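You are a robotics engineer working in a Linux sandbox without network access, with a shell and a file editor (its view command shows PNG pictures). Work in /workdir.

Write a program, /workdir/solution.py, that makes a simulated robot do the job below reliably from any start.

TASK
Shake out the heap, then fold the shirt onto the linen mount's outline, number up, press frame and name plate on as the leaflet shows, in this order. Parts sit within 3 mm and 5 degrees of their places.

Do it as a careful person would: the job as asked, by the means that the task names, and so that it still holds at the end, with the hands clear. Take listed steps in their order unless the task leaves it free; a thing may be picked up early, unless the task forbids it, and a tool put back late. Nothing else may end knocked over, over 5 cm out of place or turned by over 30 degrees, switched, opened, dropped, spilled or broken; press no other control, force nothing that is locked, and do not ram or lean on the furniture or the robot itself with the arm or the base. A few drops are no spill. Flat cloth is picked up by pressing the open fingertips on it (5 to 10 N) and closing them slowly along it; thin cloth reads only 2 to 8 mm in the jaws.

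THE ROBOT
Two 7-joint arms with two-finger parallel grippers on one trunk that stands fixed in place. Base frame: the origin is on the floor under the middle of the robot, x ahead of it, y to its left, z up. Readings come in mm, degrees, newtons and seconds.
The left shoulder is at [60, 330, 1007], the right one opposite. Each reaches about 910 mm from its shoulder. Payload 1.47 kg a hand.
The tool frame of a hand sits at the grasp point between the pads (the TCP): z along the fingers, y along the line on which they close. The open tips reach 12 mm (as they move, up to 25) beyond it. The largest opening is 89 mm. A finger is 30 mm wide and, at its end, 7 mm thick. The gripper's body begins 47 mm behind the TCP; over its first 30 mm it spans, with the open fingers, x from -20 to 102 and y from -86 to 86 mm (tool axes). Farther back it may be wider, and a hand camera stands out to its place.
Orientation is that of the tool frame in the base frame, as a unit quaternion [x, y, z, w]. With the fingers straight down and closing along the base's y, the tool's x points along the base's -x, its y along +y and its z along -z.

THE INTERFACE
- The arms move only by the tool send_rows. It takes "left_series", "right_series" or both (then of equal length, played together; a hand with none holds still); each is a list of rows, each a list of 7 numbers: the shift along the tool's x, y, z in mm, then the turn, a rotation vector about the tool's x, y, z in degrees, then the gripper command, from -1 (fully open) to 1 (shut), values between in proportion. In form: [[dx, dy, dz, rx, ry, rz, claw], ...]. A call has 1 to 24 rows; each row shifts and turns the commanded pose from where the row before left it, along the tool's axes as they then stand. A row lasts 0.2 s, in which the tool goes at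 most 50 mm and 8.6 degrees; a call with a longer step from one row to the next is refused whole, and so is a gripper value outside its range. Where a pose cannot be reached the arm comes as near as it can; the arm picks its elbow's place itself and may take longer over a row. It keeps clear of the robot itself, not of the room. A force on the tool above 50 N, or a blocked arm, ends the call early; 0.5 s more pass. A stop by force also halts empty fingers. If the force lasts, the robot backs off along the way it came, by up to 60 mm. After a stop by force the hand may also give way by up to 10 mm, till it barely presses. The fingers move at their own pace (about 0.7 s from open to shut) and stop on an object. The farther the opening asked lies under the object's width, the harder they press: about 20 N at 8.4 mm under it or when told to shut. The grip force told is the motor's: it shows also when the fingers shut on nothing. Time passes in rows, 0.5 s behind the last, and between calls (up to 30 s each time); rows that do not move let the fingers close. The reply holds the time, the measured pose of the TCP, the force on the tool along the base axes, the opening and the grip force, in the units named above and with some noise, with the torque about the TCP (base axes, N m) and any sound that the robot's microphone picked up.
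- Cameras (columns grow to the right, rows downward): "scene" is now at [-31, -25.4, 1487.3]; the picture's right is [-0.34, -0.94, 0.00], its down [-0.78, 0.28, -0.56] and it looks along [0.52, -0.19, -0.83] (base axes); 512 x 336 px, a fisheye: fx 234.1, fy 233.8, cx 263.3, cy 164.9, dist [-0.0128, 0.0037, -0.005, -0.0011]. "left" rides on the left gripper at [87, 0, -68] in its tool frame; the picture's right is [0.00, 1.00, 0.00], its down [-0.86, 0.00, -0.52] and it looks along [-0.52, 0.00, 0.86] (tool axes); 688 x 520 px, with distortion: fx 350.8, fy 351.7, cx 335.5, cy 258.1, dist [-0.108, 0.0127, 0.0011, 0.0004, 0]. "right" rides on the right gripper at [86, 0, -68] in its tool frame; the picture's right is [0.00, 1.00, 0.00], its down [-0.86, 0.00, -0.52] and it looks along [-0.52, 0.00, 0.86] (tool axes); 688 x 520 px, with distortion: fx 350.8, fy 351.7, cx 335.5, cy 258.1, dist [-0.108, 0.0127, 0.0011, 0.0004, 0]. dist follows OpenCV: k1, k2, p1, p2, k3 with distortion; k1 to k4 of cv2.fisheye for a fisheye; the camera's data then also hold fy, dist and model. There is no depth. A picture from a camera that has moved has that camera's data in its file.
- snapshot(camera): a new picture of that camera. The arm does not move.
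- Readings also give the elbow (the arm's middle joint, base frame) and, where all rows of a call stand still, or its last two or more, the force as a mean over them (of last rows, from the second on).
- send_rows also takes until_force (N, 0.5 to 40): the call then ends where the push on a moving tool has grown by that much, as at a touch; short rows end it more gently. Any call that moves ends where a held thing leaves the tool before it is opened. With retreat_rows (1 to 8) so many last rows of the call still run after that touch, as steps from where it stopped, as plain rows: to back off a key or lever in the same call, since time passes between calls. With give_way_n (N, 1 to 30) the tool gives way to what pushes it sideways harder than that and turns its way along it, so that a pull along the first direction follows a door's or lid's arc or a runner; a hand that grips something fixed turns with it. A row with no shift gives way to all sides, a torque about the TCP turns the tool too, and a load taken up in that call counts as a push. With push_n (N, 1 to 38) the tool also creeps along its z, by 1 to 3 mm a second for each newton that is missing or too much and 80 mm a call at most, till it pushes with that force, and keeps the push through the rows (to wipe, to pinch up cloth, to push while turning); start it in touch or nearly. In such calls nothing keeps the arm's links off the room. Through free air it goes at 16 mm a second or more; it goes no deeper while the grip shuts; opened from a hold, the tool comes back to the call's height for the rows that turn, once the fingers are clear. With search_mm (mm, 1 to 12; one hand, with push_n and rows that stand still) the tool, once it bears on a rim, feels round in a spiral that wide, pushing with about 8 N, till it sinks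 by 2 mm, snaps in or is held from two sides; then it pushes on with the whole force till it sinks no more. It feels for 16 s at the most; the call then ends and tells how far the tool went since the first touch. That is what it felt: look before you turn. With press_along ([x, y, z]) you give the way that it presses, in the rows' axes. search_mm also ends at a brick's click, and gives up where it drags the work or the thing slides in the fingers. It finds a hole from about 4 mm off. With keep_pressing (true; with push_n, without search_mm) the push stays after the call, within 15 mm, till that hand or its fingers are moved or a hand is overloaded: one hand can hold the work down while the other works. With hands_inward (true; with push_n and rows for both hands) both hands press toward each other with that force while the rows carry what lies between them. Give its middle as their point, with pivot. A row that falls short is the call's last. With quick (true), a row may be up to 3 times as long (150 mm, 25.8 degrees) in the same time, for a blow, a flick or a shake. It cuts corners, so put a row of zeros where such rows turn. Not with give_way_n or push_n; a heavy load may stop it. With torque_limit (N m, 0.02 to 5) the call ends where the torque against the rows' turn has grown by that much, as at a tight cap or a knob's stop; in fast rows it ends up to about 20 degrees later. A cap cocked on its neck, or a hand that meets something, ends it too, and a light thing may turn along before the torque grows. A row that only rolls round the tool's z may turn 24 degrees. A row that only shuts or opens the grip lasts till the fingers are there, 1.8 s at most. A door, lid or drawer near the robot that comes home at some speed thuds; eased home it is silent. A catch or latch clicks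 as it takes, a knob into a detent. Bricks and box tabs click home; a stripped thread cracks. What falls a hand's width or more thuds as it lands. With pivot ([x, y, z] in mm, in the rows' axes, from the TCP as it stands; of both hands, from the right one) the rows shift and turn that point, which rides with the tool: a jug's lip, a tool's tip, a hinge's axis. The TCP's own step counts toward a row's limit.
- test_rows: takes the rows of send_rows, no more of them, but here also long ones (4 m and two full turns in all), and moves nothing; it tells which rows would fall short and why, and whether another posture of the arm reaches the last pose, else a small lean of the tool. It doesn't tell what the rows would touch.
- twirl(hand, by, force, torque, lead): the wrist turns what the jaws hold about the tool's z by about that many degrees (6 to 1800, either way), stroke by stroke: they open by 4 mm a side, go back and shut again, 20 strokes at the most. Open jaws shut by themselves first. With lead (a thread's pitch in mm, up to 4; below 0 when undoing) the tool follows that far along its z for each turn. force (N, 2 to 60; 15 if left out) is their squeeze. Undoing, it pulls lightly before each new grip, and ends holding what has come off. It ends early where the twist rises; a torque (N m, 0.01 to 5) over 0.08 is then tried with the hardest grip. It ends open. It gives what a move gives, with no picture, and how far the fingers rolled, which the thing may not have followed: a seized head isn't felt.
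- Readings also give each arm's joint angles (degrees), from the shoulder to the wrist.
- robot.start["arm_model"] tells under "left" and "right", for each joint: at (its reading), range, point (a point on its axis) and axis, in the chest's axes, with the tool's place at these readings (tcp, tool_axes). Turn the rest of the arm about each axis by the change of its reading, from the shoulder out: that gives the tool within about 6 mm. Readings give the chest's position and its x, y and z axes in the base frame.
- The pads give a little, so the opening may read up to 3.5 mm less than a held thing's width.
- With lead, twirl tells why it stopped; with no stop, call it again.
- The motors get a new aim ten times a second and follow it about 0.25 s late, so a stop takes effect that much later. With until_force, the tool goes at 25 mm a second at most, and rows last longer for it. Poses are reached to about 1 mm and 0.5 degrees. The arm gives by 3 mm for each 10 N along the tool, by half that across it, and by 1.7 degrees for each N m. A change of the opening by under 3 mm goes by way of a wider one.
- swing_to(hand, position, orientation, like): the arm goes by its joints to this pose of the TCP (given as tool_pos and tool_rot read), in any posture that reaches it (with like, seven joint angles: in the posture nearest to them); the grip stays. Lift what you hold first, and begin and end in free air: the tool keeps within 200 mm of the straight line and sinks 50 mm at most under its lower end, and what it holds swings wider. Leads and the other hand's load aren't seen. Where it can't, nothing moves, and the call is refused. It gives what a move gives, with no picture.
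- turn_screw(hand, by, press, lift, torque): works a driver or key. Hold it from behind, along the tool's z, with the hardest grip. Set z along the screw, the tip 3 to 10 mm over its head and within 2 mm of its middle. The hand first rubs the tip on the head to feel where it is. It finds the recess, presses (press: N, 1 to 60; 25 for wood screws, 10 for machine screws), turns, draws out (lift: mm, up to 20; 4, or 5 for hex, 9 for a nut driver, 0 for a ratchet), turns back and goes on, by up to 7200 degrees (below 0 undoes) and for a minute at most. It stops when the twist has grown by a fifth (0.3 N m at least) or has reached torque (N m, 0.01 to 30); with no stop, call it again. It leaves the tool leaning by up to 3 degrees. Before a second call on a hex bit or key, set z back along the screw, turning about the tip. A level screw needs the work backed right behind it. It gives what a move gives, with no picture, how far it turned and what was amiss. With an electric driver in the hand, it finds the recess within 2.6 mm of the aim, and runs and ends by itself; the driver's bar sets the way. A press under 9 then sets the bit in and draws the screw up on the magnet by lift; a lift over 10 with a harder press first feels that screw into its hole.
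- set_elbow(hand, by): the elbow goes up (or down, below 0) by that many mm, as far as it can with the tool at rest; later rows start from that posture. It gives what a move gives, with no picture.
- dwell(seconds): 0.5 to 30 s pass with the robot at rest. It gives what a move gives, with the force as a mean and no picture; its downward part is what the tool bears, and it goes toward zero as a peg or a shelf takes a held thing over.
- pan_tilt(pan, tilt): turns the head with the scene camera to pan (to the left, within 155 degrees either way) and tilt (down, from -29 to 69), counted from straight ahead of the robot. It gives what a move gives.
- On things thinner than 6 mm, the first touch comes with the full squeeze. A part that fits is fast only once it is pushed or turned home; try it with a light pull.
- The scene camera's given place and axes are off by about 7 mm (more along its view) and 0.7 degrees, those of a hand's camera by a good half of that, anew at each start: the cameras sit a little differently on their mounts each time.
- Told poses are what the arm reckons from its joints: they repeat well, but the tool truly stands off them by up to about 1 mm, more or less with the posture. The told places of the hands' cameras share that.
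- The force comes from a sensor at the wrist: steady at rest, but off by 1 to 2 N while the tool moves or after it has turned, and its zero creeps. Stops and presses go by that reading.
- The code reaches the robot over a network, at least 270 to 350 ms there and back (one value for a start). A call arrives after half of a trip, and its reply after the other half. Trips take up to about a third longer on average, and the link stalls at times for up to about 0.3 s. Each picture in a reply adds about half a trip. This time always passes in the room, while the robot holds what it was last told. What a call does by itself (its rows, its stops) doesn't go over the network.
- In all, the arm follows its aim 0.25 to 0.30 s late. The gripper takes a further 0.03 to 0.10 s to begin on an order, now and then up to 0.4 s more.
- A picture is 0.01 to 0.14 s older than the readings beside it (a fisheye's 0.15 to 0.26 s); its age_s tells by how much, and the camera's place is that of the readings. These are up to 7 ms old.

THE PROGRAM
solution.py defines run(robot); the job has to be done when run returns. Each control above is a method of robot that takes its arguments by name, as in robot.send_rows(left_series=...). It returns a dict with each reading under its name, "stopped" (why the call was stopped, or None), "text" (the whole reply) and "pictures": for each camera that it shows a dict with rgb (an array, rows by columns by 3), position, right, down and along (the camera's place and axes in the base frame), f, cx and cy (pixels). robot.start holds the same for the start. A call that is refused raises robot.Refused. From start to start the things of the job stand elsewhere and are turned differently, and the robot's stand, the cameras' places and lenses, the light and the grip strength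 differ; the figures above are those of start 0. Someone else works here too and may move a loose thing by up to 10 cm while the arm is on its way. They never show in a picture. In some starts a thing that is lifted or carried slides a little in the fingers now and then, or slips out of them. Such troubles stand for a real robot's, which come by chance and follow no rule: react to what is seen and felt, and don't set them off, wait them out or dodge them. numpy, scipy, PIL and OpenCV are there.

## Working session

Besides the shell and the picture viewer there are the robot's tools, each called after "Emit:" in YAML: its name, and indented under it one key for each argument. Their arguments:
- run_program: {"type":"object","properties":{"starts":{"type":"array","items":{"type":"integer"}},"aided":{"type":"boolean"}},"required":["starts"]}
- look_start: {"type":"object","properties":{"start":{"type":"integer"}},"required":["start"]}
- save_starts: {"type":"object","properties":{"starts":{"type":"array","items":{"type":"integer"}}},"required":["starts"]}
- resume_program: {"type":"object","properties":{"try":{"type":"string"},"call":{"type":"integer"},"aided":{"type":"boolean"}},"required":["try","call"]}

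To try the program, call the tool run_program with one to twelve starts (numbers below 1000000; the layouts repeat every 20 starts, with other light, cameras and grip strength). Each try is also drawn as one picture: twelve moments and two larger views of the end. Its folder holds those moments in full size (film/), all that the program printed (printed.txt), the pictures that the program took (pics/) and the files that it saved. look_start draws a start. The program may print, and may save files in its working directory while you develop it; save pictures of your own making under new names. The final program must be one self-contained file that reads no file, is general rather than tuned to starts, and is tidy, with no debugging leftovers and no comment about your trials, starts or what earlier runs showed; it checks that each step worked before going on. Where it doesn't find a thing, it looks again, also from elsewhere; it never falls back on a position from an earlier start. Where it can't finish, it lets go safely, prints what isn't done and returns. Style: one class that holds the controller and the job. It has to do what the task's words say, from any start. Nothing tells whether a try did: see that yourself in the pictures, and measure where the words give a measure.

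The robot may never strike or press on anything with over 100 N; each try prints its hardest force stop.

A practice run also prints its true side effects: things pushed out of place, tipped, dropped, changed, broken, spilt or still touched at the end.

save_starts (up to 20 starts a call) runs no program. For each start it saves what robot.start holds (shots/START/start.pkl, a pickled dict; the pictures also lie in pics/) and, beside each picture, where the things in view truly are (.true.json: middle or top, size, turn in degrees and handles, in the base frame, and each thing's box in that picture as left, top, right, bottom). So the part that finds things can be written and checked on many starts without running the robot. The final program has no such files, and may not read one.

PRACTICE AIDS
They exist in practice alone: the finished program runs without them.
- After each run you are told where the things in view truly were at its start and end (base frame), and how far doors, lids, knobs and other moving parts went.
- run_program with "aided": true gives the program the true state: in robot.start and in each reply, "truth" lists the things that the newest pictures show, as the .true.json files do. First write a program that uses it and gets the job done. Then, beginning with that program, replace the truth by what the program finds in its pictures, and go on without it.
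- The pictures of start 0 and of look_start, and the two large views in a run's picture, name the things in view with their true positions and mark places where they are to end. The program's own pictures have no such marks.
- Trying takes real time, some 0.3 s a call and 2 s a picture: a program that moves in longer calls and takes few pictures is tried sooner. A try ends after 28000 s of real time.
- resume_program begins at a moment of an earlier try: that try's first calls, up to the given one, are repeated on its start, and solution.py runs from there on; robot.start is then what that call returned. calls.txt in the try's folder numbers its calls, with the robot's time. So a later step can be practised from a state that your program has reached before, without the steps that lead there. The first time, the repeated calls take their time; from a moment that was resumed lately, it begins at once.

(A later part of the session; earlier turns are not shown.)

View /tmp/a.png

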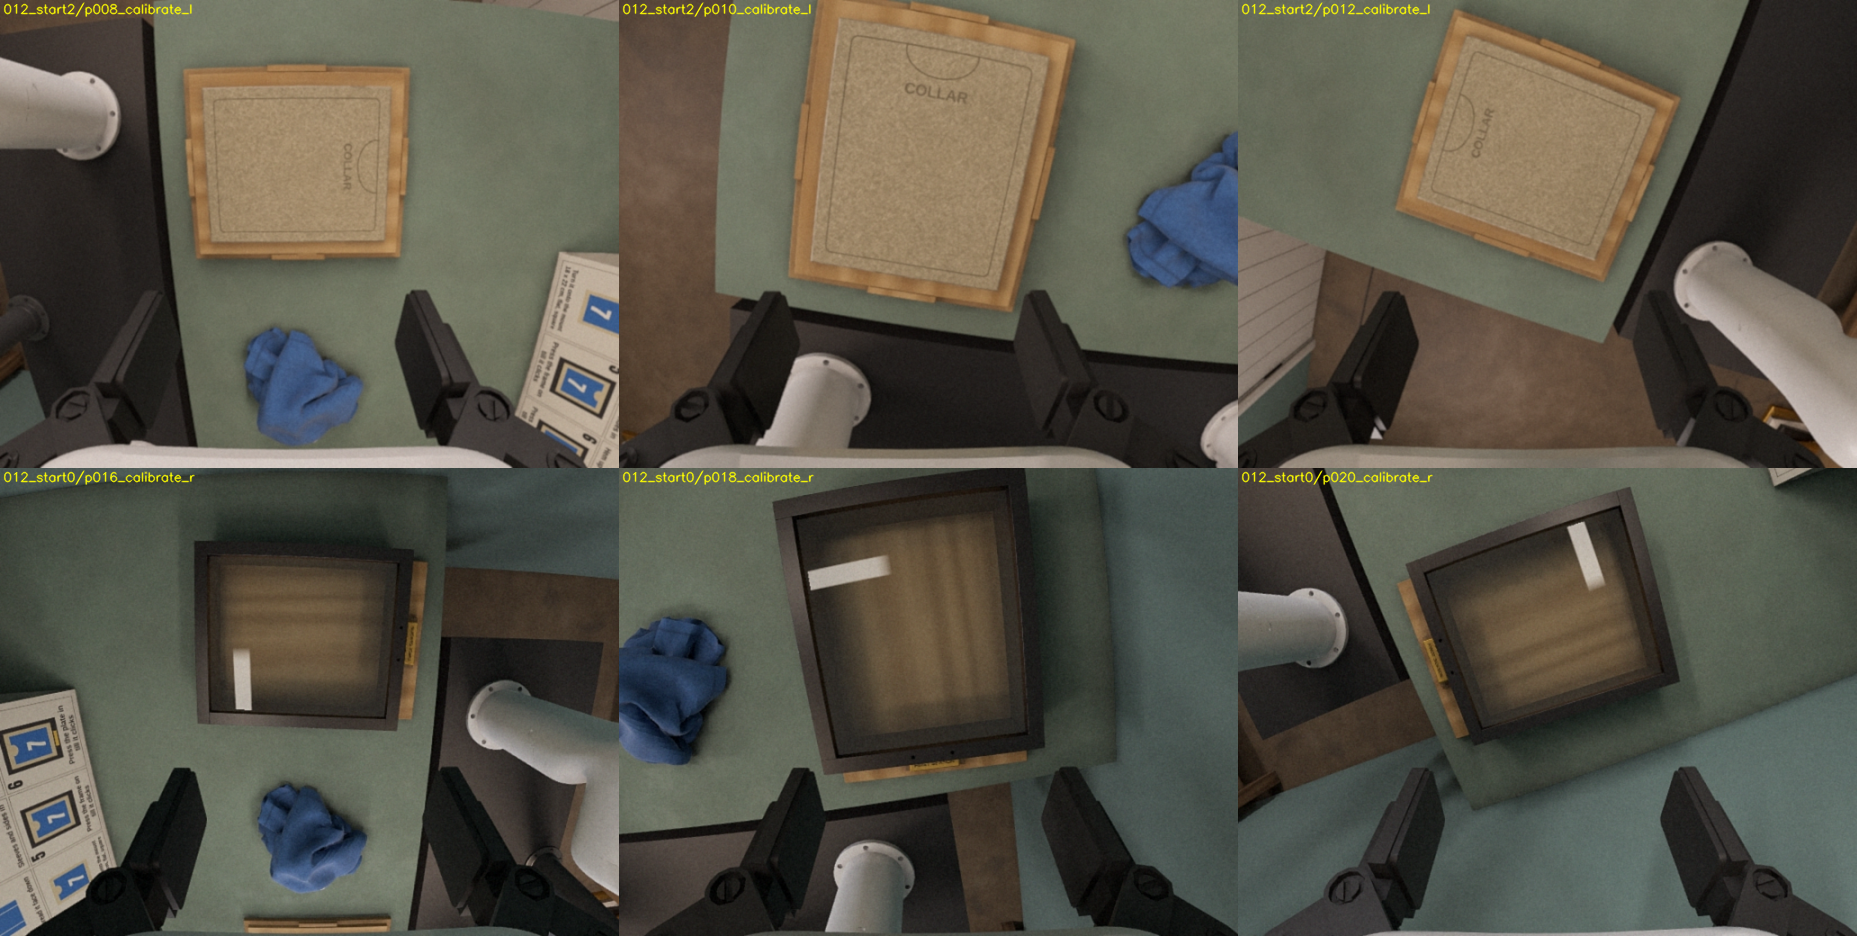

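```bash
cd /workdir; ls; wc -l src/*.py dev/*.py; cat dev/build.sh; cat src/a_geometry.py
```

```text
__pycache__
dev
pics
runs
shots
solution.py
src
start0
  233 src/a_geometry.py
   96 src/b_cloth.py
  168 src/c_control.py
  314 src/d_shirt.py
  120 dev/base.py
   29 dev/cam.py
   25 dev/e1.py
   38 dev/e2.py
   82 dev/e3.py
   84 dev/e4.py
   43 dev/e5.py
   70 dev/e6.py
   61 dev/e7.py
   20 dev/grid.py
   75 dev/hooks.py
   33 dev/kin.py
  133 dev/mock.py
   25 dev/sheet.py
    3 dev/sub.py
   15 dev/t1.py
   22 dev/tv.py
 1689 total
#!/bin/sh
# usage: build.sh trialfile
cd /workdir; cat src/[a-y]_*.py dev/hooks.py "$1" > solution.py; python3 -m py_compile solution.py && wc -l solution.py
"""Shakes out a shirt, folds it onto a linen mount, then presses on the frame and its name plate.

Lengths are in mm and angles in degrees, in the robot's base frame.
"""
import re
from collections import namedtuple

import cv2
import numpy as np
from scipy import ndimage
from scipy.optimize import least_squares
from scipy.spatial.transform import Rotation

HANDS = ("left", "right")
SIDE = {"left": 1, "right": -1}
OTHER = {"left": "right", "right": "left"}
X, Y, Z = np.eye(3)

# The robot
SHOULDER = {h: np.array([60.0, 330.0 * SIDE[h], 1007.0]) for h in HANDS}
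WRIST = 250.0                   # from the TCP back to the wrist
EASY_REACH = (275.0, 700.0)     # shoulder to wrist, neither cramped nor stretched
TIP = 24.5                      # the fingertips beyond the TCP, up to half open
FINGER = 30.0                   # its width
CAMERA = np.array([87.0, 0.0, -68.0])
BODY = np.array([[x, y * s, -47.0] for x, y in ((102, 25), (20, 70), (-20, 70)) for s in (1, -1)])

# The things: sizes as (along x, along y), heights above the table
TABLE = 740.0
DESK = ((170.0, -900.0), (766.0, 640.0))    # the part of the table in front of the leaflet
OUTLINE = (226.0, 186.0)
LINEN = (256.0, 216.0)
PAD = (312.0, 272.0)
FRAME = (292.0, 252.0)
RAIL = 18.0
PAD_TOP = 18.0
LINEN_TOP = 27.0
FRAME_HEIGHT = 72.0
BOARD_TOP = 11.0
SEAT = 20.0
PLATE = (16.0, 66.0)
PLATE_TOP = 23.0
HEM = 305.0
LENGTH = 405.0
FOLDED = (220.0, 180.0)

Pose = namedtuple("Pose", "place heading lean gap")
Cloth = namedtuple("Cloth", "edge points print")


class Mishap(Exception):
    """A step went wrong and has to be begun again."""


def turn(degrees):
    """The rotation about the vertical."""
    return Rotation.from_euler("z", degrees, degrees=True).as_matrix()


def fingers_down(heading, lean=0.0):
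    """Tool axes with the camera's side toward heading; a positive lean moves the wrist to that side."""
    return Rotation.from_euler("ZY", np.stack([heading, lean], -1), degrees=True).as_matrix() * [1, -1, -1]


def at(xy, z):
    """Points of the table's plane, raised to z."""
    xy = np.asarray(xy, float)[..., :2]
    return np.concatenate([xy, np.broadcast_to(z, xy.shape[:-1])[..., None]], -1)


def unit(v):
    return np.asarray(v, float) / max(np.linalg.norm(v), 1e-9)


def heading_of(v):
    return np.degrees(np.arctan2(v[..., 1], v[..., 0]))


def toward(heading):
    return np.array([np.cos(np.radians(heading)), np.sin(np.radians(heading))])


def wrapped(degrees, period=360.0):
    return (degrees + period / 2) % period - period / 2


def placed(pose, points):
    """Points of a thing's own plane on the table, for its pose (x, y, yaw)."""
    return np.asarray(points, float) @ turn(pose[2])[:2, :2].T + pose[:2]


def local(pose, points):
    """The inverse of placed."""
    return (np.asarray(points, float) - pose[:2]) @ turn(pose[2])[:2, :2]


def beyond(pose, size, points):
    """How far points lie outside a rectangle; below 0 within it."""
    return (np.abs(local(pose, points)) - np.array(size) / 2).max(-1)


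def corrected(view, offset):
    """A picture whose camera is shifted and turned, in its own axes, by offset."""
    axes = view["told_axes"]
    return dict(view, place=view["told_place"] + offset[:3] @ axes,
                axes=Rotation.from_rotvec(offset[3:], degrees=True).as_matrix() @ axes)


def project(view, points):
    """The pixels of points in space."""
    c = (np.asarray(points, float) - view["place"]) @ view["axes"].T
    x, y = np.moveaxis(c[..., :2] / np.maximum(c[..., 2:], 1.0), -1, 0)
    r2, d = x * x + y * y, view["dist"]
    if view["model"] == "fisheye":
        r = np.sqrt(r2) + 1e-9
        t = np.arctan(r)
        k = t * np.polyval([d[3], d[2], d[1], d[0], 1], t * t) / r
        u, v = x * k, y * k
    else:
        k = np.where(r2 < 4, np.polyval([d[4], d[1], d[0], 1], r2), 10.0)
        u = x * k + 2 * d[2] * x * y + d[3] * (r2 + 2 * x * x)
        v = y * k + 2 * d[3] * x * y + d[2] * (r2 + 2 * y * y)
    return np.stack([u * view["f"] + view["cx"], v * view["fy"] + view["cy"]], -1)


def sample(view, points):
    """The colours that a picture shows at points in space; NaN where it does not see them."""
    pixels = np.clip(project(view, points), -1e4, 1e4).astype(np.float32)
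    return cv2.remap(view["rgb"], pixels.reshape(len(points), -1, 2), None, cv2.INTER_LINEAR,
                     borderValue=(np.nan,) * 3).reshape(points.shape)


def grid(low, high, step):
    """Points of the table as an array [along x, along y, 2]."""
    return np.stack(np.meshgrid(*(np.arange(a, b, step) for a, b in zip(low, high)), indexing="ij"), -1)


def darkness(rgb):
    return -np.log(rgb[..., 1] + 8)


def warmth(rgb):
    return np.log((rgb[..., 0] + 8) / (rgb[..., 1] + 8))


def blueness(rgb):
    return np.log((rgb[..., 2] + 8) / (rgb[..., 1] + 8))


def find_band(view, z, feature, size, width, low, high, step=4.0, yaws=range(-30, 31, 3)):
    """Pose and contrast of the rectangle whose border shows most of feature against its surroundings."""
    points = grid(low, high, step)
    image = feature(sample(view, at(points, z)))
    image = np.nan_to_num(np.clip(image - np.nanmedian(image), -0.7, 0.7)).astype(np.float32)
    reach = np.ceil((np.hypot(*size) / 2 + 2 * width) / step) * step
    offsets = grid((-reach, -reach), (reach + 1, reach + 1), step)
    best = (None, -np.inf)
    for yaw in yaws:
        q = local(np.array([0, 0, yaw]), offsets)
        past = np.abs(q) - np.array(size) / 2
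        depth, across = past.max(-1), past.argmax(-1)
        sides = []
        for axis in (0, 1):
            for sign in (-1, 1):
                side = (across == axis) & (q[..., axis] * sign > 0)
                inner, outer = side & (depth <= 0) & (depth > -width), side & (depth > 0) & (depth < width)
                kernel = inner / inner.sum() - outer / outer.sum()
                sides.append(cv2.filter2D(image, -1, kernel.astype(np.float32), borderType=cv2.BORDER_CONSTANT))
        score = (np.mean(sides, 0) + np.min(sides, 0)) / 2
        where = np.unravel_index(score.argmax(), score.shape)
        if score[where] > best[1]:
            best = (np.array([*points[where], yaw], float), float(score[where]))
    return best


def edge_marks(view, pose, z, size, response, reach, pieces=4):
    """Finds a rectangle's sides near their expected places.

    response turns colour profiles, running outward across a side, into the likelihood of the edge.
    Each mark is a ray in the camera's axes, with the axis and sign of its side.
    """
    marks = []
    across = np.arange(-reach - 4, reach + 4.1, 0.25)
    for axis in (0, 1):
        span = size[1 - axis] * 0.8
        along = (np.arange(pieces * 24) + 0.5) / (pieces * 24) * span - span / 2
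        for sign in (-1, 1):
            q = np.zeros((len(along), len(across), 2))
            q[..., axis], q[..., 1 - axis] = sign * (size[axis] / 2 + across), along[:, None]
            profiles = sample(view, at(placed(pose, q), z)).reshape(pieces, 24, -1, 3).mean(1)
            for profile, middle in zip(profiles, q.reshape(pieces, 24, -1, 2).mean(1)):
                if np.isfinite(profile).all():
                    k = 16 + response(profile)[16:-16].argmax()
                    ray = view["axes"] @ (at(placed(pose, middle[k]), z) - view["place"])
                    marks.append([*ray, axis, sign])
    return np.array(marks).reshape(-1, 5)


def dark_line(profile):
    return ndimage.gaussian_filter1d(-darkness(profile), 4, order=2)


def dark_to_light(profile):
    return ndimage.gaussian_filter1d(profile[:, 1], 4, order=1)


def mark_errors(view, marks, pose, z, size):
    """How far each mark lies outside its side of the rectangle."""
    rays = marks[:, :3] @ view["axes"]
    hits = view["place"][:2] + rays[:, :2] * ((z - view["place"][2]) / rays[:, 2:])
    axis = marks[:, 3].astype(int)
    return local(pose, hits)[np.arange(len(marks)), axis] * marks[:, 4] - np.array(size)[axis] / 2


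def fit_rectangle(views, pose, z, size, response, offset, free_camera=False):
    """Refines a rectangle's pose, and if asked the camera's offset too; also tells the share of marks that agree."""
    values = np.array([*pose, 0.0, *offset], float)
    free = 10 if free_camera else 4
    prior = np.array([1e4, 1e4, 1e4, 0.5, 4, 4, 4, 0.4, 0.4, 0.4])[:free]

    def errors(changed, found):
        v = np.concatenate([changed, values[free:]])
        return np.concatenate([mark_errors(corrected(view, v[4:]), marks, v[:3], z, size) - v[3]
                               for view, marks in zip(views, found)])

    for reach in (12, 6, 3):
        found = [edge_marks(corrected(view, values[4:]), values[:3], z, size, response, reach) for view in views]
        if sum(map(len, found)) < 8:
            return values[:3], offset, 0.0
        values[:free] = least_squares(lambda v: np.concatenate([errors(v, found), 0.3 * v / prior]),
                                      values[:free], loss="cauchy", f_scale=reach / 6).x
    agree = np.abs(errors(values[:free], found)) < 1.2
    return values[:3], values[4:], agree.sum() / (16 * len(views))
```

```bash
cd /workdir; cat src/b_cloth.py src/c_control.py
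```

```text
def disc(radius):
    return cv2.getStructuringElement(cv2.MORPH_ELLIPSE, (2 * radius + 1, 2 * radius + 1))


def cloth_masks(colours, cell):
    """The largest blue patch with its print filled in, and that print; cell is a pixel's size."""
    colours = cv2.GaussianBlur(colours, (0, 0), 0.8)
    blue = cv2.morphologyEx((blueness(colours) > 0.12).astype(np.uint8), cv2.MORPH_OPEN, disc(1))
    labels, count = ndimage.label(cv2.morphologyEx(blue, cv2.MORPH_CLOSE, disc(round(9 / cell))))
    if count == 0:
        return labels > 0, labels > 0
    cloth = ndimage.binary_fill_holes(labels == 1 + np.bincount(labels.ravel())[1:].argmax())
    inner = cv2.erode(cloth.astype(np.uint8), disc(round(6 / cell))) > 0
    red = colours[..., 0]
    return cloth, inner & (red > 1.9 * np.nanmedian(red[cloth])) & (blueness(colours) < 0.15)


def border(mask, points):
    """The edge of a patch as points 2 mm apart, running anticlockwise."""
    cells = max(cv2.findContours(mask.astype(np.uint8), cv2.RETR_EXTERNAL, cv2.CHAIN_APPROX_NONE)[0], key=len)[:, 0]
    line = ndimage.gaussian_filter1d(points[cells[:, 1], cells[:, 0]], 1.0, axis=0, mode="wrap")
    if cv2.contourArea(line.astype(np.float32), oriented=True) < 0:
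        line = line[::-1]
    line = np.vstack([line, line[:1]])
    run = np.concatenate([[0], np.cumsum(np.linalg.norm(np.diff(line, axis=0), axis=1))])
    return np.stack([np.interp(np.arange(0, run[-1], 2.0), run, c) for c in line.T], -1)


def bends(edge, arm):
    """How far the edge turns at each point, between chords of that length, and the way into the cloth there."""
    before, after = (np.roll(edge, k * round(arm / 2), 0) - edge for k in (1, -1))
    bend = wrapped(heading_of(after) - heading_of(-before))
    return bend, toward(heading_of(-before) + bend / 2 + 90).T


def corners(edge, arm=36, least=45):
    """Indices of the edge's outward corners."""
    bend = bends(edge, arm)[0]
    return np.flatnonzero((bend > least) & (bend == ndimage.maximum_filter1d(bend, 25, mode="wrap")))


def spot_at(edge, index, depth=16):
    """A place to pinch, just inside the edge."""
    return edge[index] + depth * bends(edge, 30)[1][index]


def tip(edge, distance):
    """Index of the point that is both far out, by the given distances, and sharp."""
    return int((distance + 0.3 * np.minimum(bends(edge, 30)[0], 110)).argmax())


def straightness(edge, start, count):
    """How far a stretch of the edge strays from its chord, and the chord."""
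    piece = edge[(start + np.arange(count + 1)) % len(edge)]
    chord = piece[-1] - piece[0]
    return np.abs((piece - piece[0]) @ unit([-chord[1], chord[0]])).max(), chord


def find_hem(edge):
    """Indices of the hem's two corners, the cloth lying left of the way from the first to the second, or None."""
    best, found = np.inf, None
    for first in corners(edge):
        for second in corners(edge):
            stray, chord = straightness(edge, first, (second - first) % len(edge))
            short = HEM - np.linalg.norm(chord)
            if stray > 18 or not -25 < short < 45:
                continue
            sides = [straightness(edge, first - 70, 70), straightness(edge, second, 70)]
            bend = [wrapped(k * (heading_of(side) - heading_of(chord))) for k, (_, side) in zip((-1, 1), sides)]
            faults = sorted(2 * side_stray + abs(b - 90) for (side_stray, _), b in zip(sides, bend))
            fault = stray + abs(short) / 2 + faults[0] + faults[1] / 4
            if faults[0] < 35 and 60 < min(bend) and max(bend) < 150 and fault < best:
                best, found = fault, (first, second)
    return found


def fit_body(edge, pose, width, length):
    """Refines the pose of a straight-sided end of the cloth; its x runs from the end's middle along the cloth.

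    Also tells the width, and how far the end and the sides stray from straight lines.
    """
    def errors(values, end, sides):
        q = local(values[:3], edge)
        return np.concatenate([0.5 * q[end, 0], np.abs(q[sides, 1]) - values[3] / 2])

    values = np.array([*pose, width])
    for slack in (40, 25):
        q = local(values[:3], edge)
        end = (np.abs(q[:, 0]) < slack) & (np.abs(q[:, 1]) < values[3] / 2 - 25)
        sides = (q[:, 0] > 30) & (q[:, 0] < length) & (np.abs(q[:, 1]) > values[3] / 4)
        if end.sum() < 20 or sides.sum() < 40:
            return values[:3], 0.0, np.inf
        values = least_squares(errors, values, args=(end, sides), loss="soft_l1", f_scale=3).x
    return values[:3], values[3], np.percentile(np.abs(errors(values, end, sides)), 90)


class ShirtFramer:
    """Drives the two arms through the whole job."""

    def __init__(self, robot):
        self.robot = robot
        self.reading = robot.start
        self.aim, self.sent = {}, {}
        self.queue, self.busy = [], set()
        self.offset = {camera: np.zeros(6) for camera in (*HANDS, "scene")}
        self.grip_turn = {}
        self.table = TABLE
        self.mount = self.frame = self.lane = None

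    # ---- Moving

    def call(self, control, **arguments):
        self.reading = getattr(self.robot, control)(**arguments)

    def measured(self, hand):
        return np.array(self.reading[hand + "_tool_pos"]), Rotation.from_quat(self.reading[hand + "_tool_rot"]).as_matrix()

    def holds(self, hand):
        return self.aim[hand].gap == 0 and self.reading[hand + "_finger_gap"] > 1.2

    def plan(self, goals, speed=45.0, rows=1):
        """Queues a straight move of the hands in goals; speed is in mm a row."""
        for hand, goal in goals.items():
            now = self.aim[hand]
            swivel = np.hypot(goal.heading - now.heading, goal.lean - now.lean)
            rows = max(rows, np.linalg.norm(goal.place - now.place) / speed, swivel / max(8.0, speed / 6))
        rows = int(np.ceil(rows - 1e-6))
        for k in range(1, rows + 1):
            self.queue.append(self.aim | {hand: Pose(*(a + (b - a) * k / rows for a, b in zip(self.aim[hand], goal)))
                                          for hand, goal in goals.items()})
        self.aim.update(goals)
        self.busy.update(goals)

    def row(self, hand, pose):
        place, axes = self.sent[hand]
        self.sent[hand] = pose.place, fingers_down(pose.heading, pose.lean)
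        twist = Rotation.from_matrix(axes.T @ self.sent[hand][1]).as_rotvec(degrees=True)
        return [float(v) for v in (*(pose.place - place) @ axes, *twist, np.clip(1 - pose.gap / 44.5, -1, 1))]

    def play(self, **options):
        """Runs the queued moves, and tells whether a touch that was asked for ended them."""
        steps, hands = self.queue, self.busy
        self.queue, self.busy = [], set()
        for first in range(0, len(steps), 24):
            series = {hand + "_series": [self.row(hand, step[hand]) for step in steps[first:first + 24]] for hand in hands}
            rows = np.array(list(series.values()))
            shift, twist = np.linalg.norm(rows[..., :3], axis=-1), np.linalg.norm(rows[..., 3:6], axis=-1)
            quick = {"quick": True} if shift.max() > 49.9 or twist.max() > 8.55 else {}
            self.call("send_rows", **series, **quick, **options)
            stopped = self.reading["stopped"]
            astray = max(np.linalg.norm(self.measured(hand)[0] - self.sent[hand][0]) for hand in hands)
            at_rest = shift[:, -1].max() < 13 and twist[:, -1].max() < 3
            if stopped or options or at_rest or "short by" in self.reading["text"]:
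                self.sent.update({hand: self.measured(hand) for hand in hands})
            if stopped or options or astray > 25:
                for hand in hands:
                    self.take_up_pose(hand)
            if stopped and "as much as was asked" in stopped:
                return True
            if (stopped and "search_mm" not in options) or (astray > 25 and not options):
                raise Mishap(stopped or "a place was out of reach")
        return False

    def move(self, goals, speed=45.0, rows=1, **options):
        self.plan(goals, speed, rows)
        return self.play(**options)

    def take_up_pose(self, hand):
        """Goes on from where the hand really is."""
        place, axes = self.sent[hand] = self.measured(hand)
        heading = wrapped(heading_of(axes[:, 1]) + 90)
        lean = np.degrees(np.arctan2(-axes[:2, 2] @ toward(heading), -axes[2, 2]))
        self.aim[hand] = Pose(place, heading, lean, self.aim[hand].gap)

    def shifted(self, hands, by=0.0, **changes):
        return {hand: self.aim[hand]._replace(place=self.aim[hand].place + by, **changes) for hand in hands}

    def ground(self, xy):
        """The height of what stands on the table at these points."""
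        height = PAD_TOP * (beyond(self.mount, PAD, xy) < 0) + (LINEN_TOP - PAD_TOP) * (beyond(self.mount, LINEN, xy) < 0)
        return self.table + np.where(beyond(self.frame, FRAME, xy) < 0, BOARD_TOP + FRAME_HEIGHT, height)

    def reach(self, hand, tips, heading=None, lean=0.0, gap=None, most=35):
        """The pose with the fingertips at tips, as near the wished angles as the arm's reach and the frame allow."""
        heading = 90.0 * SIDE[hand] if heading is None else heading
        swivels, leans = grid((-75, -most), (76, most + 1), 2.5).reshape(-1, 2).T
        headings = heading + swivels
        axes = fingers_down(headings, leans)
        places = tips - TIP * axes[..., 2]
        arm = places - WRIST * axes[..., 2] - SHOULDER[hand]
        span = np.linalg.norm(arm, axis=-1)
        twist = np.abs(headings - heading_of(arm))
        body = places[:, None] + np.einsum("nij,kj->nki", axes, BODY)
        clash = np.minimum(10 - beyond(self.frame, FRAME, body[..., :2]), self.table + BOARD_TOP + FRAME_HEIGHT + 10 - body[..., 2])
        cost = (np.abs(leans - lean) + np.abs(swivels) + np.abs(span - np.clip(span, *EASY_REACH))
                + 3 * np.maximum(twist - 145, 0) + 3 * np.maximum(clash.max(1), 0))
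        best = cost.argmin()
        return Pose(places[best], headings[best], leans[best], self.aim[hand].gap if gap is None else gap)

    def tips(self, hand):
        pose = self.aim[hand]
        return pose.place + TIP * fingers_down(pose.heading, pose.lean)[:, 2]

    def resting(self, hands):
        """Poses beside the work, out of the cameras' way."""
        return {hand: Pose(np.array([400.0, 400.0 * SIDE[hand] + self.lane / 2, self.table + 380]), 90.0 * SIDE[hand], 0.0, 45.0)
                for hand in hands}

    def unfold_arms(self):
        for hand in HANDS:
            pose = self.aim[hand] = Pose(np.array([400.0, 330.0 * SIDE[hand], 1150.0]), 90.0 * SIDE[hand], 0.0, 89.0)
            self.sent[hand] = pose.place, fingers_down(pose.heading, pose.lean)
            self.call("swing_to", hand=hand, position=pose.place.tolist(), like=[10, -20, 0, 110, 0, 90, 95],
                      orientation=Rotation.from_matrix(self.sent[hand][1]).as_quat().tolist())
        self.call("pan_tilt", pan=-8, tilt=52)

    # ---- Looking

    def look(self, camera):
        picture = self.robot.snapshot(camera=camera)["pictures"][camera]
        u, _, v = np.linalg.svd(np.array([picture[axis] for axis in ("right", "down", "along")]))
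        view = dict(picture, rgb=np.asarray(picture["rgb"], np.float32), told_place=np.array(picture["position"]), told_axes=u @ v)
        return corrected(view, self.offset[camera])

    def look_down(self, hand, xy, height, heading=0.0, others=None):
        """A picture from a hand's camera straight above xy."""
        pose = Pose(at(xy, self.table + height) - fingers_down(heading, -18.0) @ CAMERA, heading, -18.0, 89.0)
        self.plan({hand: pose} | (others or {}), 100)
        self.move({hand: pose}, rows=2)
        return self.look(hand)

    def calibrate(self, hand, pose, z, size, response):
        """Finds how a hand's camera sits, from turned views of a rectangle, and that rectangle's pose."""
        rise = z - self.table
        views = [self.look_down(hand, pose, rise + height, heading * SIDE[hand])
                 for heading, height in ((90, 430), (10, 320), (-70, 400))]
        pose, offset, agreement = fit_rectangle(views, pose, z, size, response, np.zeros(6), free_camera=True)
        if agreement < 0.5:
            raise Mishap("the mount or the frame is not clearly seen")
        self.offset[hand] = offset
        return pose

    def search(self, hand, places, z, feature, size, width, least):
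        """Looks down at these places in turn till a rectangle shows."""
        for xy in places:
            view = self.look_down(hand, xy, 500, 0.0)
            pose, contrast = find_band(view, z, feature, size, width, np.subtract(xy, 290), np.add(xy, 290))
            if contrast > least:
                return pose
        raise Mishap("the mount or the frame is not found")

    def survey(self):
        """Finds the mount, the frame and the free lane between them, and calibrates the hands' cameras."""
        seen = find_band(self.look("scene"), self.table + PAD_TOP, warmth, PAD, 24, (100, -150), (800, 700))[0]
        mount = self.search("left", [seen[:2], (420, 150), (420, 350)], self.table + PAD_TOP, warmth, PAD, 24, 0.05)
        self.mount = self.calibrate("left", mount, self.table + LINEN_TOP, OUTLINE, dark_line)
        rim = self.table + BOARD_TOP + FRAME_HEIGHT
        frame = self.search("right", [(420, mount[1] - away) for away in (680, 560, 780)], rim, darkness, FRAME, RAIL, 0.2)
        self.frame = self.calibrate("right", frame, rim, FRAME, dark_to_light)
        pad, wall = self.mount[1] - PAD[1] / 2, placed(self.frame, np.multiply(FRAME, [(0.5, 0.5), (-0.5, 0.5)]))[:, 1].max()
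        self.lane = max((pad + wall) / 2, min(wall + 235, pad - 170))
        self.move(self.resting(HANDS), 100)
```

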